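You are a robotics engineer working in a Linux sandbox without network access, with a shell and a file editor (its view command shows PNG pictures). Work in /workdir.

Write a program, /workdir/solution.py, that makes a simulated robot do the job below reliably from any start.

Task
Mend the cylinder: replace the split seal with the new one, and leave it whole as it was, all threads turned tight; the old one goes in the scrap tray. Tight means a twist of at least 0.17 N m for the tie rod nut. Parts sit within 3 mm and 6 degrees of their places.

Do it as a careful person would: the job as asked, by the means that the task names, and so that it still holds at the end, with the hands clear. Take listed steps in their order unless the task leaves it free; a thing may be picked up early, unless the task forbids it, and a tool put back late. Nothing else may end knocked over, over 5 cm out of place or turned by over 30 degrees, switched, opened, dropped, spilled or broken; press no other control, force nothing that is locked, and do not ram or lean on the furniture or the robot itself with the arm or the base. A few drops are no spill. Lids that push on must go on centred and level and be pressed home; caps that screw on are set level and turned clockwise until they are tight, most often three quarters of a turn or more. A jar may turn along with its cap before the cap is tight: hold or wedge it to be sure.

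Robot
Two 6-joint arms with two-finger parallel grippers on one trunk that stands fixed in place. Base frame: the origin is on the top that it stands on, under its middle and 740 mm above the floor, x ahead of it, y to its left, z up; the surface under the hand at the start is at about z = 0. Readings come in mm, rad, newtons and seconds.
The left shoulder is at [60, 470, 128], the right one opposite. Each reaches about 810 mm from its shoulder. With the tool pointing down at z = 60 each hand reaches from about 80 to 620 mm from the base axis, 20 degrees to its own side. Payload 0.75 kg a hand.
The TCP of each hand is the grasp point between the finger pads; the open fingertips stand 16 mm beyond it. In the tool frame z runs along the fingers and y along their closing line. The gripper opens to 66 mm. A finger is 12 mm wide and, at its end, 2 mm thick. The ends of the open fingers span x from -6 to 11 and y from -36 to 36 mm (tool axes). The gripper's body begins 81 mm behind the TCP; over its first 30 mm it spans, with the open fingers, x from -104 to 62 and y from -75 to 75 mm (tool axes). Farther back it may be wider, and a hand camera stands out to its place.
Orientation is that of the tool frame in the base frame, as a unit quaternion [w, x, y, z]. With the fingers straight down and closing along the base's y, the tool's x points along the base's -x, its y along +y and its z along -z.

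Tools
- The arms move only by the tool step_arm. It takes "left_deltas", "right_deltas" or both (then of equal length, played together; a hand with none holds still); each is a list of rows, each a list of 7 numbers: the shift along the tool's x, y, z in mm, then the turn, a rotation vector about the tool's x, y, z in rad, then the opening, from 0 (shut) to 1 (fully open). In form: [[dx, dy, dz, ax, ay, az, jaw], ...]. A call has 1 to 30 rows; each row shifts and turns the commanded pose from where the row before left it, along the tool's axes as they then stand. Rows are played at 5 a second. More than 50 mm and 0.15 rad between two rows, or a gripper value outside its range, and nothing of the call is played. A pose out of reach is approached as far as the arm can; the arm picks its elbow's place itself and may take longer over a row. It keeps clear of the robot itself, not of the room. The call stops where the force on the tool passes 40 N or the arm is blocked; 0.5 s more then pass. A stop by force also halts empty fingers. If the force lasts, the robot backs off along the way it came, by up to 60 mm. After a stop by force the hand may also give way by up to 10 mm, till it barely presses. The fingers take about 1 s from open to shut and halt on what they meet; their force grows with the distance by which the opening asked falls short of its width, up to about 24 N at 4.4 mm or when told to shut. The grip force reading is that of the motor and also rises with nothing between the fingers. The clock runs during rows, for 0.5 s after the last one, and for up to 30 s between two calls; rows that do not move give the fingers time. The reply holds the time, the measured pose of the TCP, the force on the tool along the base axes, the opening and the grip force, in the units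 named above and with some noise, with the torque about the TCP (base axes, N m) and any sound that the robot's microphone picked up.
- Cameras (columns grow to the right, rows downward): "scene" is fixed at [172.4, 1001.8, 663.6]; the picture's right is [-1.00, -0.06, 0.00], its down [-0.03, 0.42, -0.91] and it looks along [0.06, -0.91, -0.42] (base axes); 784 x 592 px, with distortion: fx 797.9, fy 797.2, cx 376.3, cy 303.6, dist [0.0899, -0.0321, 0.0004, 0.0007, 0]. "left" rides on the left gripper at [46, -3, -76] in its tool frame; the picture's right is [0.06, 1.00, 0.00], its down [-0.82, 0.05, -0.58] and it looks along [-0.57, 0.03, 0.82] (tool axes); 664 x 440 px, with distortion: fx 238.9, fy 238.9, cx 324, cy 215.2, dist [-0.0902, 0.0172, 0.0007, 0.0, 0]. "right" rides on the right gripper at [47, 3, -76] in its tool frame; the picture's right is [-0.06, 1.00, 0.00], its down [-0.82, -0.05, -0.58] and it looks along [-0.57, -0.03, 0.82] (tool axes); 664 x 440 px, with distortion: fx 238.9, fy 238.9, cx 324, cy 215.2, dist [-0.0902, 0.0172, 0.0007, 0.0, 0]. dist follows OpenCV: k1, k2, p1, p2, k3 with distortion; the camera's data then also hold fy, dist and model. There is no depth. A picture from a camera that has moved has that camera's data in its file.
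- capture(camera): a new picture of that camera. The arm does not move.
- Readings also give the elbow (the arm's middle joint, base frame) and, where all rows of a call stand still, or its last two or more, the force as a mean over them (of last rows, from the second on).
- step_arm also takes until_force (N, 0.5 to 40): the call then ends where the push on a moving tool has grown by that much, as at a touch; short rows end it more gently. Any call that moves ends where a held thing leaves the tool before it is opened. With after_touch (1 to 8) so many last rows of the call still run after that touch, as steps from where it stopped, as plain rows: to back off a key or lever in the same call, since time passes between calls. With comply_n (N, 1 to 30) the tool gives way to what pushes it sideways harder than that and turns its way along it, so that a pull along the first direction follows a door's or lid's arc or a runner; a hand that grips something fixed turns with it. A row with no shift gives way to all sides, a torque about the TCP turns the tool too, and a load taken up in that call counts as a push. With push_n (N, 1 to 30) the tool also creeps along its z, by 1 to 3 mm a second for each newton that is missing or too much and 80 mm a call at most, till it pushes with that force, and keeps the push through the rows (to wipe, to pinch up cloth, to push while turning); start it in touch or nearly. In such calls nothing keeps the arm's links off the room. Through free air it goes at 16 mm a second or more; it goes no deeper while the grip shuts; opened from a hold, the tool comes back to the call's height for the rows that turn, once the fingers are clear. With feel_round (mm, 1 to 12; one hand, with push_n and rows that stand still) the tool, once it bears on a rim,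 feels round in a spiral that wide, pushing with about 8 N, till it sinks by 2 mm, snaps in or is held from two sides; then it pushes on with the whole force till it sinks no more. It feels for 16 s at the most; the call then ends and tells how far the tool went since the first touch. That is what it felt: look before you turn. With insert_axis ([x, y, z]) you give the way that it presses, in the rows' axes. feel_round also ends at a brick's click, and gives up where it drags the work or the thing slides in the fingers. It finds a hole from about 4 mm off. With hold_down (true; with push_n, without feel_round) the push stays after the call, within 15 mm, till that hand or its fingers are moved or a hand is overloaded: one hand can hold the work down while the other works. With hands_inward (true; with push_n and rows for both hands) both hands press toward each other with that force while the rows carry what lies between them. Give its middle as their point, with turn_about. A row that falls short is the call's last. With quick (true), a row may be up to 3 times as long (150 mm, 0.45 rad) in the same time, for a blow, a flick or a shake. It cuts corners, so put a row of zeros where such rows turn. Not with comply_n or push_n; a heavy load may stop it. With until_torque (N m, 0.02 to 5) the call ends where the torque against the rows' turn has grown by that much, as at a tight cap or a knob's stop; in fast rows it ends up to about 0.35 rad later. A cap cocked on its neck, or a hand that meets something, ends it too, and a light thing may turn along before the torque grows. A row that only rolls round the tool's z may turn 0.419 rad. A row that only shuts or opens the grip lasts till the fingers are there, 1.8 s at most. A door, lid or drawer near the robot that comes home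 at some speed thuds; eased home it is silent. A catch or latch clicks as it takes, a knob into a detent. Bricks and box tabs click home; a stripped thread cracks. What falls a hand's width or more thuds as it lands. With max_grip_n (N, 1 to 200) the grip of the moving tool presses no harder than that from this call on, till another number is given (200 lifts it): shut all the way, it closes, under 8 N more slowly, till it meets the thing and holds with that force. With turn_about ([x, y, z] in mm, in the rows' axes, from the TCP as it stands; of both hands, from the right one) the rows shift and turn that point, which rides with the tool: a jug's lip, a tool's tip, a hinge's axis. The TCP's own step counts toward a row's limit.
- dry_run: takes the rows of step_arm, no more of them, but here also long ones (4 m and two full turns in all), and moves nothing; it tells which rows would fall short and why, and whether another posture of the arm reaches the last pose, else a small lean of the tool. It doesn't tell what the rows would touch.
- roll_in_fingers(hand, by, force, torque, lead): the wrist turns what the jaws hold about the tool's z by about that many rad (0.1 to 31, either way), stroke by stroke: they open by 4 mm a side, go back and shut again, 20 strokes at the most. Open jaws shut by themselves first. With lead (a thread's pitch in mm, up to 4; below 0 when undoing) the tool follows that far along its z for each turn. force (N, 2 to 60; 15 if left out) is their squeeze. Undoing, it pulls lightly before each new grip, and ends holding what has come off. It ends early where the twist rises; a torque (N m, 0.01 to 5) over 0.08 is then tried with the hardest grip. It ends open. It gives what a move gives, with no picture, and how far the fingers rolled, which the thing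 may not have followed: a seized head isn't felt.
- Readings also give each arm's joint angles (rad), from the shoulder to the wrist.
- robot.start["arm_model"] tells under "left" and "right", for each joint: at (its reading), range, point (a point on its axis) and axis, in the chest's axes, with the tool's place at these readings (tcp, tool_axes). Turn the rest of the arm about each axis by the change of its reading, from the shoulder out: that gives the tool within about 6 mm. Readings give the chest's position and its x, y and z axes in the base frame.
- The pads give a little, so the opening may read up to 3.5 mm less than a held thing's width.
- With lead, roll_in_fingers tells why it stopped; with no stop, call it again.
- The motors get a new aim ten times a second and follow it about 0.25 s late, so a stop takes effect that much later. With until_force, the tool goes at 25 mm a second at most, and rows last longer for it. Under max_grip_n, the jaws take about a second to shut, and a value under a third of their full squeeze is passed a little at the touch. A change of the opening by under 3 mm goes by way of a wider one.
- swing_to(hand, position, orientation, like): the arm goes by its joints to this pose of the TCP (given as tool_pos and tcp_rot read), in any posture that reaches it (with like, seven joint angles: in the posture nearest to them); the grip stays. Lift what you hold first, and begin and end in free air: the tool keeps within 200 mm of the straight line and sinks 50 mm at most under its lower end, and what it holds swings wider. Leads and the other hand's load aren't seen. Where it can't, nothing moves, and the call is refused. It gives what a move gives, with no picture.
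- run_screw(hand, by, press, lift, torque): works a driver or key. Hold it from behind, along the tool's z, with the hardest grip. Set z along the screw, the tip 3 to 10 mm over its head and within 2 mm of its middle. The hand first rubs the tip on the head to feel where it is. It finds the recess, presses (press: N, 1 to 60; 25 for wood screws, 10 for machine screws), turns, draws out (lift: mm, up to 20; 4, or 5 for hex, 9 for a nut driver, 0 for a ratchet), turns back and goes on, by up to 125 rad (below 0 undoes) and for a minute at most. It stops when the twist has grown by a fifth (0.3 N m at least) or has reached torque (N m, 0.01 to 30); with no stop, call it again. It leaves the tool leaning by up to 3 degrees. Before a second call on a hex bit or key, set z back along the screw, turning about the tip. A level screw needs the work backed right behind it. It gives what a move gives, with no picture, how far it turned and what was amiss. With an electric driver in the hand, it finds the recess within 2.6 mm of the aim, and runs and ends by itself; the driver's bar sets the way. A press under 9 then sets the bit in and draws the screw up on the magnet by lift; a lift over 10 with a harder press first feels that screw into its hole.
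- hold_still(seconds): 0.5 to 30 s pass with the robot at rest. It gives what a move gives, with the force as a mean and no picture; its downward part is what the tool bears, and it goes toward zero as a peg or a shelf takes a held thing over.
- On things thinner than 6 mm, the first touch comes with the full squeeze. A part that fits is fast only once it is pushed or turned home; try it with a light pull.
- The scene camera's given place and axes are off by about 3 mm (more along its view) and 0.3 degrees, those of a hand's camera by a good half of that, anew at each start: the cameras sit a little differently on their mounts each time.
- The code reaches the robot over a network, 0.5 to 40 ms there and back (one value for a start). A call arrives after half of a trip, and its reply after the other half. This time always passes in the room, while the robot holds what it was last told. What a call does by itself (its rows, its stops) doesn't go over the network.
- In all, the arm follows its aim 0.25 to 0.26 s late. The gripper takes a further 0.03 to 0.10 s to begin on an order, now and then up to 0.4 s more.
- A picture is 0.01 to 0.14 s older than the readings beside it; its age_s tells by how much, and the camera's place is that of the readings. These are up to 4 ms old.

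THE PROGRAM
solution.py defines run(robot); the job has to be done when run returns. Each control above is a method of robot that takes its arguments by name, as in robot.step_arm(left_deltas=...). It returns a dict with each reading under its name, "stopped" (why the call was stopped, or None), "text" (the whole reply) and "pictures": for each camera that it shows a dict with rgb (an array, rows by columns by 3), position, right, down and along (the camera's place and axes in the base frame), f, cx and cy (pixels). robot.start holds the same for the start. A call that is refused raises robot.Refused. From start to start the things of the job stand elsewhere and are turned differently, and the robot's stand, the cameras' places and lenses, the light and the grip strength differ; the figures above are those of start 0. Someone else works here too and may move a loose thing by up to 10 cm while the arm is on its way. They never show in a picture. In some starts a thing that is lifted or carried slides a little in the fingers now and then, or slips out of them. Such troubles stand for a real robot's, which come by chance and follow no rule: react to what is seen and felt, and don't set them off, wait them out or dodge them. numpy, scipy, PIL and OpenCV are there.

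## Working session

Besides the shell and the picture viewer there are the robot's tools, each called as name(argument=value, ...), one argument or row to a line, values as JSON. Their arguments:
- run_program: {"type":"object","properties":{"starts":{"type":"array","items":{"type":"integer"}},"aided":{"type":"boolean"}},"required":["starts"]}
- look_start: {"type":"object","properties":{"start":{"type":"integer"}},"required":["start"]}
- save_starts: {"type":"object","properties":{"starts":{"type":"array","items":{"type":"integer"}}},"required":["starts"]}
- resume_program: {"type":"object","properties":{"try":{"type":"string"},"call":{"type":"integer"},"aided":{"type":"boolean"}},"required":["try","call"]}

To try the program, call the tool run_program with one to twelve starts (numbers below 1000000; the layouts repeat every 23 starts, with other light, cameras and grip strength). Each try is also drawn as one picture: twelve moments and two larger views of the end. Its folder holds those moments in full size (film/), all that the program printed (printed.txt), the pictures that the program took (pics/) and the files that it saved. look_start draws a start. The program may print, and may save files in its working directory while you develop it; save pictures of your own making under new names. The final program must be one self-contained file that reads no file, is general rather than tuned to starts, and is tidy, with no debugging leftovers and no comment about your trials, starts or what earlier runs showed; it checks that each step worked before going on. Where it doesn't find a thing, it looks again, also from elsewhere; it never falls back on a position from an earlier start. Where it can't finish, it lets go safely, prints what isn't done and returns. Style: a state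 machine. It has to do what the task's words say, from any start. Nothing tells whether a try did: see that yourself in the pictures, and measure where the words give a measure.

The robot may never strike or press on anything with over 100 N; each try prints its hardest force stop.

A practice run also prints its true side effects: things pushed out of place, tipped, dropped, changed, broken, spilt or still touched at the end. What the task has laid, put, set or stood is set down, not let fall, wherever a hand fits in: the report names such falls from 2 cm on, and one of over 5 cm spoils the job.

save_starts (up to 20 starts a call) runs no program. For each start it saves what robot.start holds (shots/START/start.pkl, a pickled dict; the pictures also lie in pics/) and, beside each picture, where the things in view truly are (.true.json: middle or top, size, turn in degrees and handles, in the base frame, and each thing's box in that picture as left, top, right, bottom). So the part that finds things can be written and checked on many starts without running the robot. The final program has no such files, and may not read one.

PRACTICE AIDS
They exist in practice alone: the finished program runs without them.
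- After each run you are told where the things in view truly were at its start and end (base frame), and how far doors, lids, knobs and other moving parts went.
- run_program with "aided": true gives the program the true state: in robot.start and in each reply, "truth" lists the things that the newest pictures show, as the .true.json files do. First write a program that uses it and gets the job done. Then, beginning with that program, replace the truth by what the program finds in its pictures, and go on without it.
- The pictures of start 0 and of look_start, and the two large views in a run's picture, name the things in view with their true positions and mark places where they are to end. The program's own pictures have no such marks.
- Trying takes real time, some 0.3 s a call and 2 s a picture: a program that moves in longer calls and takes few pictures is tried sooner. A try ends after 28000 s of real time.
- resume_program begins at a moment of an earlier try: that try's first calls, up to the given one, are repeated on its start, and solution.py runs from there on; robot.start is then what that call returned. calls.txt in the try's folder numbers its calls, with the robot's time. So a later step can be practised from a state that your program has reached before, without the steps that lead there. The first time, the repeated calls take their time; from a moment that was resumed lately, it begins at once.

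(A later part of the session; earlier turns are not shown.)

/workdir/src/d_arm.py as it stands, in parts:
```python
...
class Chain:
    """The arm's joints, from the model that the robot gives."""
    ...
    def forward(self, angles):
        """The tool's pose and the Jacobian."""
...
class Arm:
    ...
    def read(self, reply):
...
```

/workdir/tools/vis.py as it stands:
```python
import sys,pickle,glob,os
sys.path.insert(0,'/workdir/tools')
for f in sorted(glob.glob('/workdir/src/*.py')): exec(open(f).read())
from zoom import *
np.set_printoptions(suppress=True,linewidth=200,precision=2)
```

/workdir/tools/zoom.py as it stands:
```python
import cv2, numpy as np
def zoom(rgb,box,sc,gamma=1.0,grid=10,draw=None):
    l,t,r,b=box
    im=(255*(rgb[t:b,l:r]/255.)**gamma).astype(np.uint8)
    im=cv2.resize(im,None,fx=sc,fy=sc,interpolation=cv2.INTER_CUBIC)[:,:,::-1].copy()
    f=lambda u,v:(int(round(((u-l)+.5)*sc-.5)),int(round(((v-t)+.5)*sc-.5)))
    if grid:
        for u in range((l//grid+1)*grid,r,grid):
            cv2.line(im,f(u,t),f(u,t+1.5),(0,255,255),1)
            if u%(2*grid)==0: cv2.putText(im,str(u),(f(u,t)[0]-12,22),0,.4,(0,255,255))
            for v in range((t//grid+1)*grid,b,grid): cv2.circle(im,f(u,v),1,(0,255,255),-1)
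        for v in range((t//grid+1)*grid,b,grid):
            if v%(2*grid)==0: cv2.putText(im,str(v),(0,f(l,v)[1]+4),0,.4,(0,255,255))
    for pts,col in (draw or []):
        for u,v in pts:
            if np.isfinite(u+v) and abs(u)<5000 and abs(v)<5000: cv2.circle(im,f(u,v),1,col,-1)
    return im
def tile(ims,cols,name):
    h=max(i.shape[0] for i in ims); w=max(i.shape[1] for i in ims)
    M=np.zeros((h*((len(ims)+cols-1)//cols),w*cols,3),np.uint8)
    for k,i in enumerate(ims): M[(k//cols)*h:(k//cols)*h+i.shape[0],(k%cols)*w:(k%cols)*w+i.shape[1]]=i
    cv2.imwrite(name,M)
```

View /workdir/start0/pics/000_scene.png

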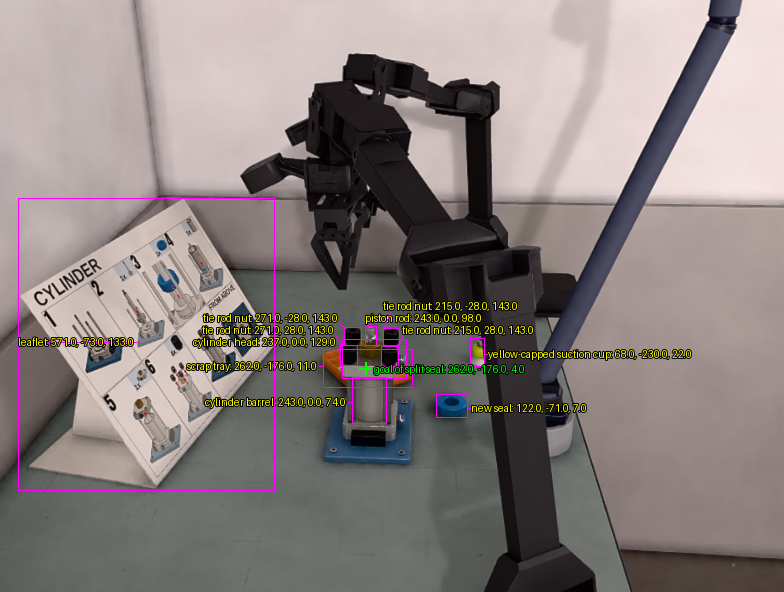

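```bash
cd /workdir && sed -n 1,64p runs/006_start3/replies.txt | cut -c1-150; python3 -c "
import pickle,numpy as np
np.set_printoptions(suppress=True,linewidth=200,precision=1)
o=pickle.load(open('runs/005_start3/out.pkl','rb'))
q0=o[0][2]
for t,q,a,f,m,tt in o[:130]: print(t.ljust(8),(q-q0)*1000,(a-q0)*1000,(q-a)*1000)
"
```

```text
1 step_arm {'left_deltas': 14} [] [310.8, -170.3, 304.0] [2.4, 2.1, 3.2] [-0.15, 0.0, -0.05] 65.8 0.0
2 step_arm {'right_deltas': 12} [] [242.4, -19.3, 231.8] [-8.3, -21.1, -10.7] [0.27, -0.23, -0.03] 65.8 0.1
3 capture {'camera': 'right'} ['taken'] None None None None None
4 step_arm {'right_deltas': 11} [] [247.7, -8.6, 199.4] [9.6, 21.9, 7.4] [-0.36, 0.11, 0.01] 65.8 0.1
5 step_arm {'right_deltas': 3} [] [248.7, -10.8, 206.1] [6.7, 16.2, 5.5] [-0.19, 0.15, 0.08] 65.8 0.1
6 step_arm {'right_deltas': 3} [] [248.8, -10.1, 207.9] [5.0, 10.9, 2.1] [-0.32, 0.17, 0.06] 65.8 0.1
7 step_arm {'right_deltas': 16} [] [260.0, 28.1, 212.9] [3.9, 9.8, 6.9] [-0.35, 0.08, -0.04] 65.8 0.0
8 step_arm {'right_deltas': 3} [] [258.2, 28.3, 219.5] [-1.7, -6.8, -2.3] [-0.08, -0.08, -0.04] 65.8 0.1
9 step_arm {'right_deltas': 3} [] [260.1, 28.9, 213.8] [-3.2, -3.8, -0.8] [0.16, 0.03, 0.05] 65.8 0.3
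10 step_arm {'right_deltas': 3} [] [258.0, 28.3, 219.8] [-0.9, -1.4, 0.1] [-0.1, -0.04, -0.05] 65.8 0.1
11 step_arm {'right_deltas': 3} [] [260.0, 30.6, 200.1] [7.9, 20.4, 6.3] [-0.27, 0.2, 0.06] 65.8 0.0
12 step_arm {'right_deltas': 3} [] [257.9, 26.8, 225.5] [-3.3, -7.5, -5.4] [0.28, -0.22, 0.0] 65.8 0.1
13 step_arm {'right_deltas': 3} [] [259.5, 29.5, 204.6] [9.0, 20.0, 4.2] [-0.25, 0.2, 0.05] 65.8 0.1
14 step_arm {'right_deltas': 3} [] [258.4, 26.4, 231.1] [-2.5, -7.2, -3.6] [0.32, -0.16, -0.02] 65.8 0.0
15 step_arm {'right_deltas': 3} [] [258.5, 27.5, 217.4] [-5.6, -14.6, -5.9] [0.34, -0.12, 0.04] 65.8 0.1
16 step_arm {'right_deltas': 3} [] [259.1, 29.1, 217.6] [-4.2, -10.3, -3.5] [0.34, -0.08, 0.03] 65.8 0.1
17 step_arm {'right_deltas': 3} [] [259.1, 29.8, 207.5] [3.8, 9.0, 4.8] [-0.36, 0.1, 0.03] 65.8 0.1
18 step_arm {'right_deltas': 16} [] [244.5, 31.2, 204.4] [10.6, 25.5, 9.5] [-0.36, 0.12, 0.03] 65.8 0.0
19 step_arm {'right_deltas': 3} [] [242.8, 30.7, 216.1] [-0.8, -3.0, -8.2] [0.32, -0.2, -0.01] 65.8 0.1
20 step_arm {'right_deltas': 3} [] [242.2, 30.2, 220.8] [5.5, 13.1, 3.3] [-0.01, -0.09, -0.12] 65.8 0.1
21 step_arm {'right_deltas': 5} [] [261.5, -24.9, 218.6] [8.7, 20.6, 8.8] [-0.32, 0.12, 0.0] 65.8 0.1
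22 step_arm {'right_deltas': 3} [] [261.7, -24.6, 217.6] [6.4, 13.2, 7.3] [-0.33, 0.21, 0.01] 65.8 0.0
23 step_arm {'right_deltas': 3} [] [261.8, -24.6, 217.5] [2.3, 6.0, 2.6] [-0.21, 0.17, 0.03] 65.8 0.0
24 step_arm {'right_deltas': 3} [] [261.9, -24.6, 217.6] [-2.5, -4.3, -2.3] [0.0, 0.07, 0.0] 65.8 0.1
25 step_arm {'right_deltas': 3} [] [262.0, -24.5, 217.7] [-2.5, -4.7, -2.6] [-0.18, 0.14, -0.02] 65.8 0.0
26 step_arm {'right_deltas': 3} [] [262.3, -23.5, 219.6] [-7.3, -16.6, -9.3] [0.25, -0.18, 0.0] 65.8 0.0
27 step_arm {'right_deltas': 3} [] [261.2, -23.8, 219.6] [-9.9, -19.1, -8.9] [0.3, -0.14, -0.05] 65.8 0.2
28 step_arm {'right_deltas': 3} [] [261.4, -23.7, 219.6] [-5.8, -9.1, -2.3] [-0.16, -0.01, -0.02] 65.8 0.0
29 step_arm {'right_deltas': 3} [] [262.4, -23.5, 216.5] [-5.0, -10.5, -4.9] [0.15, 0.0, -0.01] 65.8 0.1
30 step_arm {'right_deltas': 3} [] [262.4, -23.5, 216.3] [2.9, 5.5, 6.2] [-0.16, 0.15, -0.02] 65.8 0.0
31 step_arm {'right_deltas': 3} [] [261.9, -24.2, 217.2] [-7.9, -17.8, -9.3] [0.4, -0.1, 0.07] 65.8 0.0
32 step_arm {'right_deltas': 6} [] [262.3, 6.8, 210.6] [-10.0, -23.0, -11.0] [0.33, -0.17, -0.01] 65.8 0.1
33 step_arm {'right_deltas': 6} [] [211.4, -17.5, 212.0] [6.6, 20.5, 7.1] [-0.32, 0.12, -0.03] 65.8 0.1
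34 step_arm {'right_deltas': 3} [] [211.2, -18.9, 216.4] [5.9, 17.5, 5.8] [-0.2, 0.14, -0.02] 65.8 0.1
35 step_arm {'right_deltas': 3} [] [212.3, -19.3, 216.6] [7.4, 20.4, 8.0] [-0.31, 0.21, 0.03] 65.8 0.1
36 step_arm {'right_deltas': 3} [] [211.3, -18.8, 216.7] [5.0, 12.4, 1.4] [-0.03, -0.09, 0.03] 65.8 0.0
37 step_arm {'right_deltas': 3} [] [211.5, -19.1, 216.9] [4.5, 11.7, 1.2] [-0.01, 0.08, 0.0] 65.8 0.1
38 step_arm {'right_deltas': 8} [] [246.0, -4.0, 226.4] [-9.2, -19.7, -11.5] [0.3, -0.13, -0.03] 65.8 0.1
39 step_arm {'right_deltas': 3} [] [247.7, -3.0, 221.4] [-7.2, -18.1, -8.2] [0.24, -0.01, -0.02] 65.8 0.1
40 step_arm {'right_deltas': 3} [] [247.1, -2.8, 221.7] [-6.2, -12.6, -5.2] [0.01, -0.1, 0.0] 65.8 0.0
41 step_arm {'right_deltas': 13} [] [252.0, 13.2, 216.5] [-8.2, -24.5, -11.2] [0.36, -0.06, 0.08] 65.8 0.0
42 step_arm {'right_deltas': 3} [] [250.1, 13.8, 210.7] [5.2, 13.9, 8.6] [-0.38, 0.06, 0.02] 65.8 0.0
43 step_arm {'right_deltas': 3} [] [250.4, 13.2, 217.0] [-7.7, -19.3, -10.4] [0.39, -0.06, 0.02] 65.8 0.1
44 step_arm {'right_deltas': 3} [] [251.9, 12.8, 217.9] [-7.8, -20.0, -10.7] [0.35, -0.07, -0.02] 65.8 0.1
45 step_arm {'right_deltas': 3} [] [251.2, 13.1, 218.6] [-0.1, -1.9, 0.4] [0.03, 0.05, 0.03] 65.8 0.0
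46 step_arm {'right_deltas': 3} [] [217.7, 17.7, 209.0] [8.2, 25.0, 9.8] [-0.35, 0.02, 0.0] 65.8 0.0
47 step_arm {'right_deltas': 3} [] [218.0, 16.5, 213.4] [6.1, 17.3, 5.4] [-0.09, 0.11, 0.07] 65.8 0.1
48 step_arm {'right_deltas': 3} [] [218.7, 17.6, 215.3] [5.4, 13.4, 3.0] [-0.33, 0.18, 0.04] 65.8 0.0
49 step_arm {'right_deltas': 3} [] [217.6, 14.4, 211.2] [2.2, 4.1, -2.3] [0.04, -0.08, 0.0] 65.8 0.0
50 step_arm {'right_deltas': 3} [] [217.5, 16.6, 213.9] [-1.8, -4.5, -6.2] [-0.34, 0.17, 0.0] 65.8 0.1
51 step_arm {'right_deltas': 2} [] [238.6, 27.0, 225.7] [-8.0, -19.0, -8.7] [0.28, -0.03, -0.01] 65.8 0.0
52 step_arm {'right_deltas': 3} [] [239.7, 26.2, 220.5] [-0.8, -0.4, 2.3] [0.21, -0.14, 0.0] 65.8 0.2
53 step_arm {'right_deltas': 3} [] [239.5, 27.2, 217.1] [-4.2, -9.4, -2.5] [0.0, -0.07, 0.0] 65.8 0.0
54 step_arm {'right_deltas': 3} [] [239.7, 28.8, 221.1] [3.4, 10.2, 4.4] [-0.34, 0.02, -0.06] 65.8 0.0
55 step_arm {'right_deltas': 3} [] [239.2, 27.3, 213.2] [-3.3, -9.8, -9.5] [0.34, -0.15, -0.07] 65.8 0.0
56 step_arm {'right_deltas': 3} [] [238.7, 27.6, 223.8] [-4.1, -11.5, -8.7] [0.29, -0.18, -0.03] 65.8 0.0
57 step_arm {'right_deltas': 3} [] [239.3, 27.8, 221.2] [0.2, 2.2, -2.1] [0.35, -0.05, -0.04] 65.8 0.0
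58 step_arm {'right_deltas': 3} [] [239.2, 27.2, 213.9] [10.1, 26.9, 10.2] [-0.34, 0.19, -0.03] 65.8 0.0
59 step_arm {'right_deltas': 3} [] [240.3, 26.4, 217.9] [-1.4, -3.5, -6.8] [0.23, 0.05, 0.02] 65.8 0.0
60 step_arm {'right_deltas': 3} [] [238.7, 27.8, 222.1] [9.1, 26.7, 10.6] [-0.38, 0.06, -0.03] 65.8 0.1
61 step_arm {'right_deltas': 3} [] [239.1, 25.7, 215.4] [3.3, 11.7, 1.1] [0.22, 0.03, 0.06] 65.8 0.0
62 step_arm {'right_deltas': 1} [] [238.9, 24.4, 220.0] [-4.9, -10.4, -8.6] [0.33, -0.06, 0.01] 30.1 0.0
63 step_arm {'right_deltas': 9} [] [211.2, -24.8, 202.3] [6.0, 18.7, 6.2] [-0.35, 0.08, -0.01] 30.1 0.0
64 capture {'camera': 'right'} ['taken'] None None None None None
ramp     [ 1.   7.6  6.   3.9  1.6 -2.8] [0. 0. 0. 0. 0. 0.] [ 1.   7.6  6.   3.9  1.6 -2.8]
ramp     [ 1.8 10.4  7.8  4.5  2.7 -2.2] [ 1.2  0.5  0.3  0.3  0.2 -0.5] [ 0.6  9.9  7.5  4.1  2.5 -1.6]
ramp     [ 2.5 13.2  9.6  5.1  3.8 -1.5] [ 2.5  1.   8.1  2.7 -0.8 -6.1] [ 0.  12.3  1.5  2.3  4.6  4.6]
ramp     [ 3.3 16.  11.4  5.7  4.9 -0.8] [ 2.3  3.   8.2  3.   0.3 -5.6] [ 1.  13.   3.2  2.6  4.6  4.7]
ramp     [ 4.  18.8 13.2  6.3  6.  -0.2] [ 2.7 10.   9.3  6.   3.7 -5.4] [1.3 8.8 3.8 0.3 2.3 5.2]
ramp     [ 4.8 21.6 15.   6.9  7.1  0.5] [ 2.8 12.8  9.4  5.8  3.8 -5.4] [2.  8.8 5.6 1.1 3.3 5.8]
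ramp     [ 5.6 24.4 16.8  7.5  8.2  1.1] [ 3.7 12.7 12.   6.1  3.9 -3.8] [ 1.9 11.8  4.8  1.3  4.3  4.9]
ramp     [ 6.3 27.2 18.6  8.1  9.3  1.8] [ 5.9 12.6 15.5  5.9  3.5 -2.3] [ 0.4 14.7  3.1  2.2  5.8  4.1]
ramp     [ 7.1 30.  20.4  8.7 10.4  2.5] [ 6.6 14.8 17.6  9.1  3.1 -1.4] [ 0.5 15.2  2.8 -0.5  7.3  3.9]
ramp     [ 7.8 32.8 22.2  9.3 11.5  3.1] [ 7.4 23.5 18.2  9.2 10.8 -1.5] [0.5 9.3 4.  0.1 0.7 4.6]
ramp     [ 8.6 35.6 24.   9.9 12.6  3.8] [ 8.5 24.2 18.3  9.  12.6  0.2] [ 0.1 11.4  5.7  0.9  0.   3.6]
ramp     [ 9.4 38.4 25.8 10.5 13.7  4.4] [ 9.2 25.8 18.9  9.5 12.  -0.2] [ 0.1 12.7  6.9  1.   1.7  4.6]
ramp     [10.1 41.2 27.6 11.1 14.8  5.1] [ 9.8 29.4 23.3 11.3 10.9  0.7] [ 0.3 11.8  4.2 -0.3  3.9  4.4]
ramp     [10.9 44.  29.4 11.7 15.9  5.8] [10.5 29.1 26.  11.4 11.5  0.9] [ 0.4 14.9  3.4  0.2  4.4  4.8]
ramp     [11.6 46.8 31.2 12.3 17.   6.4] [12.1 40.8 25.4 11.3 17.5  1.1] [-0.5  6.1  5.7  1.  -0.6  5.3]
ramp     [12.4 49.6 33.  12.9 18.1  7.1] [13.6 41.  25.8 11.1 17.4  2.9] [-1.2  8.6  7.2  1.7  0.6  4.1]
ramp     [13.2 52.4 34.8 13.5 19.2  7.7] [14.4 40.6 28.5 10.6 17.6  2.6] [-1.2 11.9  6.3  2.8  1.6  5.1]
ramp     [13.9 55.2 36.6 14.1 20.3  8.4] [14.8 48.1 28.  13.  21.5  3.4] [-0.8  7.1  8.6  1.1 -1.2  5. ]
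ramp     [14.7 58.  38.4 14.7 21.4  9.1] [15.  48.2 29.3 12.9 21.5  3.5] [-0.3  9.8  9.1  1.8 -0.2  5.6]
ramp     [15.4 60.8 40.2 15.3 22.5  9.7] [15.  48.6 35.4 13.1 21.2  3.4] [ 0.4 12.2  4.8  2.2  1.2  6.3]
ramp     [16.2 63.6 42.  15.9 23.6 10.4] [15.4 52.5 35.6 13.1 22.   3.2] [ 0.8 11.2  6.4  2.8  1.6  7.2]
ramp     [17.  66.4 43.8 16.5 24.7 11. ] [17.5 54.2 36.8 12.8 21.6  4.6] [-0.6 12.2  7.   3.7  3.1  6.4]
ramp     [17.7 69.2 45.6 17.1 25.8 11.7] [17.4 58.7 37.3 15.9 22.3  4.6] [ 0.3 10.5  8.3  1.1  3.5  7.1]
ramp     [18.5 72.  47.4 17.7 26.9 12.4] [20.3 66.1 37.7 15.8 29.2  5.9] [-1.8  5.9  9.7  1.8 -2.3  6.5]
ramp     [17.7 69.2 45.6 17.1 25.8 11.7] [20.5 66.5 38.  15.7 29.6  6. ] [-2.7  2.7  7.5  1.3 -3.9  5.7]
ramp     [17.  66.4 43.8 16.5 24.7 11. ] [20.7 66.8 38.5 14.8 26.6  6. ] [-3.7 -0.3  5.3  1.7 -2.   5. ]
ramp     [16.2 63.6 42.  15.9 23.6 10.4] [20.6 66.6 38.7 14.7 26.8  6. ] [-4.4 -3.   3.3  1.1 -3.2  4.4]
ramp     [15.4 60.8 40.2 15.3 22.5  9.7] [20.5 67.7 38.8 14.5 21.2  6.3] [-5.  -6.8  1.4  0.7  1.3  3.4]
ramp     [14.7 58.  38.4 14.7 21.4  9.1] [20.5 67.2 39.2 14.5 21.6  6.3] [-5.8 -9.1 -0.8  0.1 -0.2  2.8]
ramp     [13.9 55.2 36.6 14.1 20.3  8.4] [19.3 67.  38.8 14.7 21.7  5.2] [ -5.4 -11.7  -2.2  -0.7  -1.4   3.2]
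ramp     [13.2 52.4 34.8 13.5 19.2  7.7] [19.4 66.4 38.1 11.5 21.3  5.3] [ -6.3 -13.9  -3.3   2.   -2.1   2.4]
ramp     [12.4 49.6 33.  12.9 18.1  7.1] [19.2 66.4 37.3 11.4 21.4  5.2] [ -6.8 -16.7  -4.3   1.5  -3.3   1.9]
ramp     [11.6 46.8 31.2 12.3 17.   6.4] [18.9 65.9 37.1 10.1 19.4  5.1] [ -7.2 -19.   -5.9   2.1  -2.5   1.3]
ramp     [10.9 44.  29.4 11.7 15.9  5.8] [19.1 65.5 33.7  9.4 20.1  5.2] [ -8.2 -21.4  -4.3   2.2  -4.2   0.6]
ramp     [10.1 41.2 27.6 11.1 14.8  5.1] [18.4 64.7 30.1  9.5 19.7  4.9] [ -8.3 -23.4  -2.5   1.6  -4.9   0.2]
ramp     [ 9.4 38.4 25.8 10.5 13.7  4.4] [17.7 64.9 27.6  7.7 19.9  3.4] [ -8.3 -26.5  -1.8   2.8  -6.3   1. ]
ramp     [ 8.6 35.6 24.   9.9 12.6  3.8] [14.4 61.6 26.5  9.  20.1 -1.6] [ -5.8 -25.9  -2.5   0.8  -7.6   5.4]
ramp     [ 7.8 32.8 22.2  9.3 11.5  3.1] [12.6 54.2 26.2  8.8 12.4 -0.3] [ -4.7 -21.4  -4.    0.5  -0.9   3.4]
ramp     [ 7.1 30.  20.4  8.7 10.4  2.5] [12.  53.1 25.6  8.8 11.4 -0.2] [ -4.9 -23.1  -5.2  -0.2  -1.    2.6]
ramp     [ 6.3 27.2 18.6  8.1  9.3  1.8] [11.6 52.7 21.9  7.4 12.9 -1.6] [ -5.3 -25.5  -3.3   0.7  -3.6   3.4]
ramp     [ 5.6 24.4 16.8  7.5  8.2  1.1] [10.9 52.3 18.9  6.6 12.4 -1.9] [ -5.4 -27.9  -2.1   0.8  -4.2   3. ]
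ramp     [ 4.8 21.6 15.   6.9  7.1  0.5] [10.3 44.9 17.6  6.5  5.8 -3.4] [ -5.5 -23.2  -2.6   0.3   1.3   3.8]
ramp     [ 4.  18.8 13.2  6.3  6.  -0.2] [10.1 44.5 17.3  6.   5.5 -3.4] [ -6.1 -25.7  -4.2   0.2   0.5   3.2]
ramp     [ 3.3 16.  11.4  5.7  4.9 -0.8] [ 7.8 43.2 17.4  5.5  5.1 -6.2] [ -4.5 -27.1  -6.    0.1  -0.3   5.3]
ramp     [ 2.5 13.2  9.6  5.1  3.8 -1.5] [ 7.6 40.5 14.1  1.   6.1 -6.3] [ -5.1 -27.3  -4.5   4.   -2.3   4.8]
ramp     [ 1.8 10.4  7.8  4.5  2.7 -2.2] [ 4.2 35.4 13.5  2.4  5.3 -9.4] [ -2.4 -25.   -5.7   2.1  -2.7   7.2]
ramp     [ 1.   7.6  6.   3.9  1.6 -2.8] [ 3.6 28.6 12.4  3.  -2.9 -8.7] [ -2.5 -21.   -6.4   0.9   4.5   5.8]
ramp     [ 0.2  4.8  4.2  3.3  0.5 -3.5] [ 3.5 27.2 12.6  3.2 -4.8 -8.7] [ -3.2 -22.3  -8.5   0.1   5.3   5.2]
still    [ 0.2  4.8  4.2  3.3  0.5 -3.5] [ 3.1 26.5 12.5  3.  -4.4 -8.8] [ -2.9 -21.7  -8.4   0.3   4.8   5.3]
still    [ 0.2  4.8  4.2  3.3  0.5 -3.5] [ 3.2 26.8 11.1  2.6 -3.5 -8.8] [ -3.  -21.9  -7.    0.6   3.9   5.3]
still    [ 0.2  4.8  4.2  3.3  0.5 -3.5] [ 3.4 26.1 10.6  2.7 -3.9 -8.7] [ -3.1 -21.3  -6.5   0.6   4.4   5.2]
still    [ 0.2  4.8  4.2  3.3  0.5 -3.5] [ 3.4 25.6 10.4  2.3 -4.1 -8.7] [ -3.1 -20.7  -6.2   1.    4.6   5.2]
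still    [ 0.2  4.8  4.2  3.3  0.5 -3.5] [ 3.5 25.7  9.7  2.4 -3.3 -8.6] [ -3.3 -20.9  -5.6   0.9   3.8   5.2]
big      [11.6 46.8 31.2 12.3 17.   6.4] [10.2 36.2 19.2  7.3  8.9 -2.1] [ 1.5 10.6 12.   4.9  8.1  8.5]
still    [11.6 46.8 31.2 12.3 17.   6.4] [11.2 39.1 20.7  7.  12.7 -0.5] [ 0.4  7.8 10.5  5.3  4.3  6.9]
still10  [11.6 46.8 31.2 12.3 17.   6.4] [11.5 40.7 20.7  7.9 14.7 -0.4] [ 0.1  6.1 10.5  4.3  2.3  6.8]
small    [12.6 47.8 32.2 13.3 18.   7.4] [12.8 40.6 22.7  7.3 14.5  0.1] [-0.1  7.3  9.5  6.   3.5  7.3]
small    [13.6 48.8 33.2 14.3 19.   8.4] [14.  40.9 25.   7.9 14.3  1.1] [-0.3  7.9  8.1  6.4  4.7  7.3]
small    [14.6 49.8 34.2 15.3 20.   9.4] [16.  40.8 28.2  7.7 14.2  3.2] [-1.3  9.   6.   7.6  5.7  6.3]
small    [15.6 50.8 35.2 16.3 21.  10.4] [16.1 46.  27.9 11.5 19.7  2.9] [-0.5  4.8  7.3  4.8  1.2  7.5]
big      [4.2 8.8 8.2 7.3 4.5 0.5] [ 8.4 32.6 19.8  5.1  7.9 -0.5] [ -4.2 -23.8 -11.6   2.1  -3.4   1. ]
still    [4.2 8.8 8.2 7.3 4.5 0.5] [ 7.1 31.8 19.6  4.9  7.9 -3.6] [ -2.8 -23.  -11.4   2.4  -3.4   4.1]
still10  [4.2 8.8 8.2 7.3 4.5 0.5] [ 5.9 31.3 16.   5.4  7.3 -4. ] [ -1.6 -22.5  -7.8   1.9  -2.8   4.5]
small    [ 3.2  7.8  7.2  6.3  3.5 -0.5] [ 6.  31.1 12.2  5.6  7.9 -3.9] [ -2.8 -23.2  -5.    0.6  -4.4   3.4]
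small    [ 2.2  6.8  6.2  5.3  2.5 -1.5] [ 6.1 30.6 11.8  4.6  7.6 -3.9] [ -3.8 -23.8  -5.7   0.6  -5.1   2.4]
small    [ 1.2  5.8  5.2  4.3  1.5 -2.5] [ 5.3 30.1  9.8  4.7  7.2 -5.5] [ -4.  -24.3  -4.6  -0.4  -5.7   3. ]
small    [ 0.2  4.8  4.2  3.3  0.5 -3.5] [ 4.8 27.4  9.9  0.1 -1.1 -5.6] [ -4.6 -22.6  -5.8   3.2   1.5   2.2]
big      [11.6 46.8 31.2 12.3 17.   6.4] [11.3 37.3 17.7  8.1 14.6  1.2] [ 0.3  9.6 13.5  4.2  2.4  5.2]
still    [11.6 46.8 31.2 12.3 17.   6.4] [12.9 38.8 17.5  8.1 16.   0.8] [-1.3  8.  13.7  4.2  1.   5.6]
still10  [11.6 46.8 31.2 12.3 17.   6.4] [13.  39.1 20.1  8.5 16.3  0.8] [-1.4  7.7 11.1  3.7  0.7  5.6]
small    [12.6 47.8 32.2 13.3 18.   7.4] [13.3 39.  22.8  7.8 17.1  0.9] [-0.6  8.8  9.4  5.4  0.9  6.5]
small    [13.6 48.8 33.2 14.3 19.   8.4] [15.2 40.  28.1  8.  15.8  4.1] [-1.6  8.8  5.1  6.3  3.2  4.3]
small    [14.6 49.8 34.2 15.3 20.   9.4] [15.5 40.9 29.  12.3 16.2  4.3] [-0.9  8.9  5.2  3.   3.7  5.1]
small    [15.6 50.8 35.2 16.3 21.  10.4] [15.5 41.8 29.3 12.3 17.3  4.9] [0.2 9.  5.9 4.  3.7 5.5]
big      [4.2 8.8 8.2 7.3 4.5 0.5] [ 7.5 33.9 19.1  5.5  4.4 -4. ] [ -3.2 -25.  -10.9   1.8   0.1   4.5]
still    [4.2 8.8 8.2 7.3 4.5 0.5] [ 6.8 32.  18.4  5.8  2.1 -5.6] [ -2.5 -23.2 -10.2   1.5   2.3   6.1]
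still10  [4.2 8.8 8.2 7.3 4.5 0.5] [ 6.4 31.2 15.3  5.8  2.9 -5.7] [ -2.2 -22.4  -7.1   1.4   1.6   6.2]
small    [ 3.2  7.8  7.2  6.3  3.5 -0.5] [ 6.1 31.2 13.2  6.1  2.1 -5.8] [ -2.9 -23.3  -6.    0.2   1.4   5.3]
small    [ 2.2  6.8  6.2  5.3  2.5 -1.5] [ 6.  30.8 12.4  6.1  2.2 -5.8] [ -3.8 -24.   -6.2  -0.8   0.3   4.3]
small    [ 1.2  5.8  5.2  4.3  1.5 -2.5] [ 3.5 30.3 11.3  5.3  2.3 -7.4] [ -2.3 -24.5  -6.1  -1.   -0.9   4.9]
small    [ 0.2  4.8  4.2  3.3  0.5 -3.5] [ 3.1 30.  10.8  5.9  2.1 -6.9] [ -2.9 -25.2  -6.6  -2.7  -1.7   3.4]
dither4  [  2.8   2.2  17.    5.4 -10.2   3.7] [  3.4  17.7  17.1   3.2 -13.9  -1.7] [ -0.6 -15.5  -0.1   2.2   3.6   5.4]
still    [  2.8   2.2  17.    5.4 -10.2   3.7] [  2.9  17.3  17.6   4.2 -13.5  -1.8] [ -0.1 -15.1  -0.6   1.1   3.3   5.6]
dither8  [ 26.3  23.8  -9.9 -22.1 -12.   -2.7] [ 28.7  21.4  -5.3 -22.9 -15.4  -3.9] [-2.4  2.4 -4.6  0.8  3.4  1.3]
still    [ 26.3  23.8  -9.9 -22.1 -12.   -2.7] [ 28.8  21.8  -6.2 -22.8 -14.9  -3.9] [-2.4  2.  -3.7  0.8  2.9  1.2]
dither4  [-46.3   0.5 -20.7 -11.4 -10.4  -9.8] [-42.5  16.8 -12.5 -13.7 -14.8 -13.1] [ -3.8 -16.3  -8.2   2.4   4.4   3.3]
still    [-46.3   0.5 -20.7 -11.4 -10.4  -9.8] [-43.3  16.1 -13.4 -12.6 -14.7 -13.3] [ -3.  -15.7  -7.3   1.2   4.3   3.5]
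dither8  [  8.5  25.7   1.6  30.6 -12.8   3.5] [ 13.2  20.1   0.4  25.9 -13.5   1.3] [-4.7  5.6  1.2  4.7  0.6  2.2]
still    [  8.5  25.7   1.6  30.6 -12.8   3.5] [ 13.1  20.6   0.5  25.9 -13.    1.3] [-4.6  5.1  1.2  4.7  0.2  2.3]
dither4  [ 18.3   6.7 -10.7 -15.2  -8.7   0.9] [ 20.8  20.7  -2.5 -16.9 -12.9   0. ] [ -2.4 -14.   -8.2   1.7   4.3   0.9]
still    [ 18.3   6.7 -10.7 -15.2  -8.7   0.9] [ 20.7  20.1  -3.  -16.9 -13.3  -0. ] [ -2.4 -13.4  -7.7   1.7   4.7   1. ]
dither8  [-19.9   0.7   1.   14.1   4.8   3.6] [-16.8  16.6  -1.3  13.3   0.6  -1.8] [ -3.2 -16.    2.3   0.8   4.2   5.4]
still    [-19.9   0.7   1.   14.1   4.8   3.6] [-17.   16.1  -1.2  13.2   1.   -1.8] [ -3.  -15.4   2.2   0.9   3.7   5.4]
dither4  [-12.8   2.2  19.9  33.1 -24.7  26.8] [-13.2  15.6  17.9  30.8 -24.4  22.2] [  0.4 -13.4   2.    2.4  -0.3   4.6]
still    [-12.8   2.2  19.9  33.1 -24.7  26.8] [-12.9  15.   18.3  31.1 -24.7  22.3] [  0.1 -12.8   1.6   2.1   0.    4.5]
dither8  [27.2 20.5  9.5 -3.  29.6 35.7] [28.3 17.2 15.2 -6.4 25.3 33.5] [-1.1  3.2 -5.7  3.4  4.4  2.2]
still    [27.2 20.5  9.5 -3.  29.6 35.7] [28.6 17.6 13.9 -6.6 25.8 32.6] [-1.4  2.8 -4.5  3.5  3.9  3.1]
dither4  [ 36.3  31.1  11.3 -20.9   0.4   9.6] [ 39.7  29.9  12.4 -23.8  -0.8   9.6] [-3.4  1.2 -1.   2.9  1.2 -0. ]
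still    [ 36.3  31.1  11.3 -20.9   0.4   9.6] [ 39.8  30.   11.6 -23.6  -1.    9.7] [-3.5  1.2 -0.3  2.7  1.4 -0.1]
dither8  [-25.5  12.7  12.8  17.2 -23.2 -16.7] [-23.9  28.3  13.7  14.6 -25.4 -23.3] [ -1.6 -15.6  -0.9   2.6   2.2   6.6]
still    [-25.5  12.7  12.8  17.2 -23.2 -16.7] [-24.   28.2  12.2  14.6 -24.6 -23.3] [ -1.6 -15.5   0.6   2.6   1.4   6.6]
dither4  [ -8.5 -18.6  39.   -6.7   7.1  -8.7] [ -8.7  -3.1  35.6  -8.    2.5 -14.7] [  0.3 -15.4   3.4   1.3   4.5   6.1]
still    [ -8.5 -18.6  39.   -6.7   7.1  -8.7] [ -8.5  -3.3  36.1  -7.9   2.8 -14.6] [ -0.  -15.3   2.9   1.2   4.3   6. ]
dither8  [ 31.9  31.2  16.9 -40.8   1.5  10.2] [ 34.4  23.6  22.7 -44.8  -0.8  10.3] [-2.5  7.7 -5.8  4.   2.3 -0.1]
still    [ 31.9  31.2  16.9 -40.8   1.5  10.2] [ 34.3  23.6  22.5 -44.7  -1.7  10.3] [-2.4  7.6 -5.7  3.9  3.3 -0.1]
single0  [ 51.9  31.2  16.9 -40.8   1.5  10.2] [ 50.1  24.4  21.5 -45.2  -1.   10.2] [ 1.9  6.9 -4.7  4.4  2.5  0. ]
single0  [ 71.9  31.2  16.9 -40.8   1.5  10.2] [ 69.8  24.7  21.1 -45.1  -1.2   8.6] [ 2.1  6.6 -4.2  4.3  2.7  1.6]
single0  [ 91.9  31.2  16.9 -40.8   1.5  10.2] [ 90.5  24.8  20.3 -45.3  -0.3   9.5] [ 1.4  6.5 -3.4  4.5  1.8  0.7]
single0  [ 71.9  31.2  16.9 -40.8   1.5  10.2] [ 78.1  25.7  19.3 -44.6  -1.1   5.7] [-6.2  5.6 -2.5  3.7  2.6  4.5]
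single0  [ 51.9  31.2  16.9 -40.8   1.5  10.2] [ 57.6  25.1  20.1 -44.5  -0.7   8. ] [-5.7  6.1 -3.3  3.7  2.2  2.2]
single0  [ 31.9  31.2  16.9 -40.8   1.5  10.2] [ 39.1  24.8  20.9 -44.4  -1.4   8.2] [-7.2  6.5 -4.1  3.6  3.   2. ]
single1  [ 31.9  51.2  16.9 -40.8   1.5  10.2] [ 38.9  34.8  21.  -44.5  -4.6   8.2] [-6.9 16.5 -4.2  3.6  6.1  2. ]
single1  [ 31.9  71.2  16.9 -40.8   1.5  10.2] [ 37.5  56.2  21.4 -44.7  -4.7   6.2] [-5.6 15.  -4.5  3.9  6.2  3.9]
single1  [ 31.9  91.2  16.9 -40.8   1.5  10.2] [ 38.   82.1  20.8 -44.6  -2.9   8.5] [-6.1  9.2 -4.   3.7  4.4  1.7]
single1  [ 31.9  71.2  16.9 -40.8   1.5  10.2] [ 37.6  83.4  19.6 -44.7  -1.7   8.4] [ -5.7 -12.1  -2.8   3.9   3.2   1.8]
single1  [ 31.9  51.2  16.9 -40.8   1.5  10.2] [ 38.   74.   19.9 -44.6  -2.1   8.5] [ -6.1 -22.7  -3.    3.8   3.7   1.7]
single1  [ 31.9  31.2  16.9 -40.8   1.5  10.2] [ 36.7  57.2  19.4 -44.3  -1.1   6.9] [ -4.7 -25.9  -2.6   3.5   2.6   3.3]
single2  [ 31.9  31.2  36.9 -40.8   1.5  10.2] [ 35.7  51.6  33.2 -43.   -2.7   5. ] [ -3.8 -20.3   3.6   2.2   4.2   5.2]
single2  [ 31.9  31.2  56.9 -40.8   1.5  10.2] [ 35.2  50.9  54.  -43.2  -4.9   5. ] [ -3.3 -19.7   2.8   2.4   6.4   5.1]
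single2  [ 31.9  31.2  76.9 -40.8   1.5  10.2] [ 35.   50.8  74.7 -44.4  -4.6   4.7] [ -3.1 -19.6   2.1   3.6   6.1   5.4]
single2  [ 31.9  31.2  56.9 -40.8   1.5  10.2] [ 34.7  50.4  72.6 -44.6  -5.4   3.4] [ -2.8 -19.1 -15.7   3.8   6.9   6.8]
single2  [ 31.9  31.2  36.9 -40.8   1.5  10.2] [ 34.2  49.3  48.9 -44.6  -5.2   6.8] [ -2.3 -18.  -12.    3.7   6.7   3.3]
single2  [ 31.9  31.2  16.9 -40.8   1.5  10.2] [ 34.5  49.4  31.9 -44.2  -4.9   6.2] [ -2.6 -18.2 -15.    3.4   6.4   4. ]
single3  [ 31.9  31.2  16.9 -20.8   1.5  10.2] [ 34.6  48.5  30.  -27.4  -4.    6.7] [ -2.7 -17.3 -13.1   6.5   5.5   3.5]
single3  [31.9 31.2 16.9 -0.8  1.5 10.2] [34.  49.2 28.6 -7.3 -4.5  6.8] [ -2.1 -18.  -11.7   6.5   6.    3.4]
single3  [31.9 31.2 16.9 19.2  1.5 10.2] [34.9 48.3 28.4  9.4 -5.1  6.1] [ -3.  -17.  -11.6   9.8   6.6   4.1]
single3  [31.9 31.2 16.9 -0.8  1.5 10.2] [34.1 48.1 27.9  2.5 -5.4  5.8] [ -2.2 -16.9 -11.1  -3.4   6.9   4.4]
single3  [ 31.9  31.2  16.9 -20.8   1.5  10.2] [ 33.9  47.8  27.3 -19.7  -4.1   6.8] [ -2.  -16.5 -10.4  -1.1   5.6   3.4]
single3  [ 31.9  31.2  16.9 -40.8   1.5  10.2] [ 34.3  47.5  26.9 -37.3  -4.5   6. ] [ -2.4 -16.3 -10.1  -3.5   6.    4.2]
single4  [ 31.9  31.2  16.9 -40.8  21.5  10.2] [ 34.   47.5  25.5 -43.2  13.1   6.4] [ -2.1 -16.2  -8.6   2.4   8.4   3.8]
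```

```bash
cd /workdir && cat > tools/an3.py <<'E'
exec(open('/workdir/tools/vis.py').read())
s=pickle.load(open('shots/3/start.pkl','rb')); ch=Chain(s,'right')
o=pickle.load(open('runs/005_start3/out.pkl','rb'))
L=[];T=[]
for t,q,a,f,m,tt in o:
    J=ch.forward(a)[1]
    T.append(J.T@np.r_[f,m*1000]/1000); L.append((q-a)*1000)
L=np.array(L);T=np.array(T)
for j in range(6):
    A=np.c_[T[:,j],np.ones(len(T))]; c=np.linalg.lstsq(A,L[:,j],rcond=None)[0]; r=L[:,j]-A@c
    c2=np.polyfit(L[:,j],T[:,j],1)
    print(j,'mrad/Nm',c,'resid',r.std().round(2),'std lead',L[:,j].std().round(2),'Kp',1000*c2[0],'tau range',T[:,j].min().round(2),T[:,j].max().round(2))
for k in range(0,80): print(o[k][0].ljust(8),L[k],T[k])
E
python3 tools/an3.py
```

```text
0 mrad/Nm [-5.05 -2.45] resid 1.91 std lead 2.35 Kp -67.50555653298584 tau range -0.64 0.66
1 mrad/Nm [-8.5  -3.04] resid 7.13 std lead 14.17 Kp -87.83719336644366 tau range -1.98 2.75
2 mrad/Nm [-2.23 -0.74] resid 5.07 std lead 6.43 Kp -169.806264191906 tau range -4.47 3.58
3 mrad/Nm [-4.84  2.39] resid 1.83 std lead 2.0 Kp -34.34718166684225 tau range -0.39 0.4
4 mrad/Nm [-0.84  2.01] resid 3.36 std lead 3.43 Kp -49.70445325916948 tau range -2.85 1.93
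5 mrad/Nm [-9.92  3.95] resid 2.24 std lead 2.26 Kp -1.9464437075200476 tau range -0.07 0.08
ramp     [ 1.01  7.64  5.98  3.86  1.58 -2.83] [-0.19 -1.92 -2.31 -0.21 -0.33  0.  ]
ramp     [ 0.55  9.93  7.46  4.15  2.45 -1.63] [-0.21 -1.64 -1.66 -0.11 -0.41  0.02]
ramp     [ 0.05 12.26  1.47  2.34  4.61  4.63] [ 0.17 -0.89 -0.55  0.   -0.13  0.  ]
ramp     [ 0.99 13.04  3.17  2.62  4.58  4.72] [-0.19 -1.73 -2.   -0.1  -0.42 -0.01]
ramp     [1.33 8.81 3.85 0.3  2.32 5.2 ] [-0.15  0.02  1.23 -0.12  0.61  0.04]
ramp     [2.01 8.83 5.63 1.06 3.33 5.83] [-0.32 -0.7   0.01 -0.19  0.22 -0.04]
ramp     [ 1.87 11.76  4.83  1.31  4.32  4.9 ] [-0.48 -1.73 -1.92 -0.27 -0.45 -0.06]
ramp     [ 0.44 14.66  3.07  2.2   5.82  4.13] [-0.5  -1.87 -2.03 -0.26 -0.31  0.  ]
ramp     [ 0.45 15.21  2.8  -0.46  7.3   3.87] [-0.08 -1.53 -1.74 -0.07 -0.66  0.08]
ramp     [0.49 9.3  4.02 0.09 0.69 4.61] [-0.15 -0.43  0.85 -0.01  0.59 -0.01]
ramp     [ 0.11 11.4   5.68  0.9   0.01  3.57] [-0.11 -1.4  -1.4   0.05 -0.16  0.  ]
ramp     [ 0.13 12.66  6.85  0.96  1.69  4.61] [-0.36 -1.78 -1.56 -0.19 -0.14 -0.02]
ramp     [ 0.28 11.79  4.24 -0.27  3.92  4.42] [-0.48 -1.34 -1.21 -0.27 -0.21 -0.03]
ramp     [ 0.35 14.94  3.42  0.21  4.42  4.83] [-0.23 -1.72 -1.87 -0.06 -0.35  0.04]
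ramp     [-0.47  6.07  5.74  0.98 -0.57  5.28] [-0.05 -0.01  1.6   0.01  0.86 -0.04]
ramp     [-1.2   8.64  7.19  1.75  0.64  4.13] [-0.28 -1.46 -1.62 -0.09 -0.3  -0.05]
ramp     [-1.23 11.88  6.27  2.81  1.59  5.12] [-0.3  -0.99 -0.68 -0.16 -0.09  0.02]
ramp     [-0.84  7.14  8.61  1.11 -1.21  5.04] [-0.09 -0.06  1.15 -0.14  0.56  0.02]
ramp     [-0.33  9.84  9.06  1.78 -0.17  5.6 ] [-0.02 -1.98 -1.43 -0.02 -0.02  0.  ]
ramp     [ 0.42 12.2   4.76  2.16  1.24  6.28] [-0.02 -1.04 -1.35 -0.03 -0.22 -0.02]
ramp     [ 0.79 11.19  6.37  2.79  1.61  7.17] [ 0.07 -1.13 -0.46  0.09  0.17  0.03]
ramp     [-0.57 12.23  7.02  3.66  3.1   6.42] [-0.13 -1.45 -1.53 -0.08 -0.24 -0.01]
ramp     [ 0.29 10.53  8.25  1.14  3.51  7.1 ] [-0.24 -1.15 -0.61 -0.21 -0.07 -0.01]
ramp     [-1.81  5.89  9.72  1.81 -2.29  6.46] [-0.3  -0.77  1.06 -0.16  0.9  -0.06]
ramp     [-2.73  2.69  7.54  1.31 -3.86  5.73] [ 0.06 -1.06 -1.01 -0.04  0.07  0.01]
ramp     [-3.73 -0.31  5.28  1.68 -1.96  5.03] [-0.11 -1.   -2.44  0.06 -0.96 -0.02]
ramp     [-4.4  -2.98  3.28  1.12 -3.2   4.4 ] [ 0.08 -0.08  0.15  0.15  0.07 -0.01]
ramp     [-5.   -6.81  1.38  0.71  1.28  3.45] [ 0.28 -0.7  -2.94  0.2  -1.44 -0.01]
ramp     [-5.77 -9.11 -0.81  0.11 -0.24  2.79] [0.24 1.38 1.87 0.21 0.25 0.06]
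ramp     [ -5.36 -11.74  -2.18  -0.68  -1.4    3.18] [0.03 1.49 2.01 0.08 0.45 0.01]
ramp     [ -6.28 -13.92  -3.35   1.97  -2.14   2.43] [0.15 1.43 1.19 0.19 0.16 0.03]
ramp     [ -6.78 -16.72  -4.33   1.5   -3.3    1.86] [ 0.4   1.23  0.3   0.18 -0.18  0.05]
ramp     [ -7.25 -19.04  -5.91   2.11  -2.46   1.34] [0.12 1.82 1.25 0.13 0.16 0.01]
ramp     [ -8.24 -21.44  -4.31   2.23  -4.18   0.55] [0.41 1.91 2.47 0.34 0.7  0.06]
ramp     [ -8.32 -23.43  -2.52   1.58  -4.94   0.16] [ 0.08  2.73  2.4   0.14  0.14 -0.02]
ramp     [ -8.32 -26.47  -1.85   2.77  -6.26   1.02] [ 0.66  2.68  2.48  0.4   0.25 -0.02]
ramp     [ -5.78 -25.94  -2.54   0.82  -7.56   5.36] [-0.18  2.03  0.82 -0.17 -0.39  0.03]
ramp     [ -4.74 -21.4   -3.98   0.45  -0.95   3.43] [ 0.29  1.08 -1.04  0.15 -1.16 -0.03]
ramp     [ -4.93 -23.06  -5.2   -0.19  -0.98   2.64] [ 0.1   2.56  1.86  0.11 -0.27  0.  ]
ramp     [ -5.29 -25.49  -3.27   0.67  -3.61   3.41] [ 0.05  2.32  0.93  0.13 -0.68  0.03]
ramp     [ -5.36 -27.89  -2.07   0.81  -4.18   3.02] [0.34 2.41 2.45 0.29 0.28 0.03]
ramp     [ -5.51 -23.24  -2.6    0.33   1.27   3.85] [ 0.3   1.15 -1.03  0.19 -1.13  0.03]
ramp     [ -6.09 -25.7   -4.15   0.22   0.49   3.25] [ 0.3   2.33  1.42  0.18 -0.34  0.05]
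ramp     [ -4.51 -27.14  -6.03   0.13  -0.26   5.33] [ 0.48  2.54  2.11  0.38 -0.    0.02]
ramp     [ -5.06 -27.31  -4.54   4.03  -2.27   4.76] [ 0.26  1.99  0.78  0.25 -0.33  0.02]
ramp     [ -2.42 -24.96  -5.72   2.1   -2.66   7.22] [0.37 2.05 1.73 0.11 0.31 0.04]
ramp     [ -2.55 -20.99  -6.43   0.87   4.45   5.82] [-0.12  0.96 -1.43 -0.1  -1.36  0.  ]
ramp     [ -3.24 -22.31  -8.45   0.1    5.29   5.19] [ 0.09  2.17  1.34  0.02 -0.4   0.02]
still    [ -2.88 -21.66  -8.36   0.26   4.85   5.32] [ 0.29  2.05  1.31  0.1  -0.33  0.  ]
still    [ -2.96 -21.91  -6.96   0.63   3.94   5.29] [ 0.04  2.07  1.34 -0.01 -0.31 -0.02]
still    [ -3.13 -21.27  -6.46   0.55   4.36   5.22] [ 0.02  2.11  1.33 -0.   -0.35 -0.02]
still    [ -3.12 -20.72  -6.18   0.96   4.56   5.22] [ 0.49  1.96  1.16  0.21 -0.37  0.01]
still    [ -3.29 -20.91  -5.56   0.88   3.79   5.16] [-0.16  1.67  0.47 -0.06 -0.72 -0.  ]
big      [ 1.47 10.62 12.01  4.95  8.11  8.53] [-0.64 -1.77 -1.97 -0.39 -0.75 -0.03]
still    [ 0.43  7.76 10.46  5.27  4.31  6.86] [-0.3  -1.34 -0.99 -0.26 -0.27 -0.07]
still10  [ 0.15  6.1  10.51  4.31  2.3   6.78] [ 0.   -1.29 -0.49 -0.11  0.11 -0.03]
small    [-0.12  7.27  9.53  5.98  3.46  7.31] [-0.35 -1.84 -2.38 -0.31 -0.68 -0.04]
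small    [-0.31  7.94  8.15  6.36  4.72  7.27] [-0.48 -1.55 -1.52 -0.27 -0.34  0.01]
small    [-1.32  9.    5.96  7.57  5.74  6.25] [-0.61 -1.54 -2.25 -0.36 -0.72 -0.02]
small    [-0.47  4.8   7.31  4.8   1.23  7.54] [-0.27 -0.31  0.67 -0.23  0.38 -0.01]
big      [ -4.18 -23.8  -11.61   2.11  -3.38   1.03] [ 0.29  2.32  1.94  0.2   0.4  -0.01]
still    [ -2.82 -22.96 -11.4    2.39  -3.41   4.06] [-0.17  2.25  1.79 -0.12  0.29  0.03]
still10  [ -1.64 -22.49  -7.82   1.86  -2.79   4.47] [ 0.33  1.81  1.07  0.17 -0.    0.01]
small    [ -2.75 -23.24  -5.05   0.61  -4.4    3.43] [0.38 2.07 1.64 0.25 0.2  0.04]
small    [ -3.81 -23.76  -5.66   0.63  -5.14   2.41] [0.31 2.4  2.24 0.29 0.44 0.05]
small    [ -4.02 -24.28  -4.57  -0.43  -5.71   2.98] [0.13 2.4  2.4  0.16 0.41 0.04]
small    [ -4.57 -22.58  -5.75   3.16   1.55   2.16] [ 0.2   1.32 -0.87  0.15 -1.11 -0.01]
big      [ 0.33  9.56 13.49  4.2   2.36  5.22] [-0.3  -1.56 -1.99 -0.19 -0.88 -0.01]
still    [-1.3   8.05 13.7   4.2   0.99  5.62] [-0.33 -1.85 -1.96 -0.2  -0.68 -0.07]
still10  [-1.4   7.72 11.06  3.75  0.71  5.6 ] [-0.13 -1.43 -1.31 -0.07 -0.4   0.01]
small    [-0.62  8.84  9.36  5.44  0.88  6.5 ] [-0.39 -1.72 -2.22 -0.23 -0.74 -0.05]
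small    [-1.57  8.85  5.06  6.29  3.2   4.27] [-0.4  -1.68 -2.41 -0.2  -0.49 -0.04]
small    [-0.87  8.94  5.16  2.97  3.74  5.14] [-0.26 -1.22 -0.84 -0.12  0.02 -0.  ]
small    [0.16 9.   5.89 3.96 3.67 5.51] [-0.11 -1.15 -0.23 -0.01  0.31 -0.03]
big      [ -3.22 -25.02 -10.92   1.78   0.09   4.54] [0.14 2.65 2.08 0.14 0.31 0.04]
still    [ -2.52 -23.18 -10.17   1.49   2.33   6.08] [0.29 2.26 1.78 0.23 0.25 0.06]
still10  [ -2.19 -22.38  -7.11   1.44   1.59   6.2 ] [ 0.53  1.98  1.24  0.31 -0.01 -0.01]
small    [ -2.87 -23.35  -6.     0.16   1.36   5.31] [ 0.22  2.62  2.28  0.18  0.21 -0.01]
small    [ -3.79 -23.98  -6.19  -0.81   0.26   4.34] [ 0.36  2.17  0.88  0.27 -0.42  0.04]
small    [ -2.29 -24.51  -6.13  -1.03  -0.86   4.87] [0.57 2.16 1.66 0.4  0.07 0.05]
```

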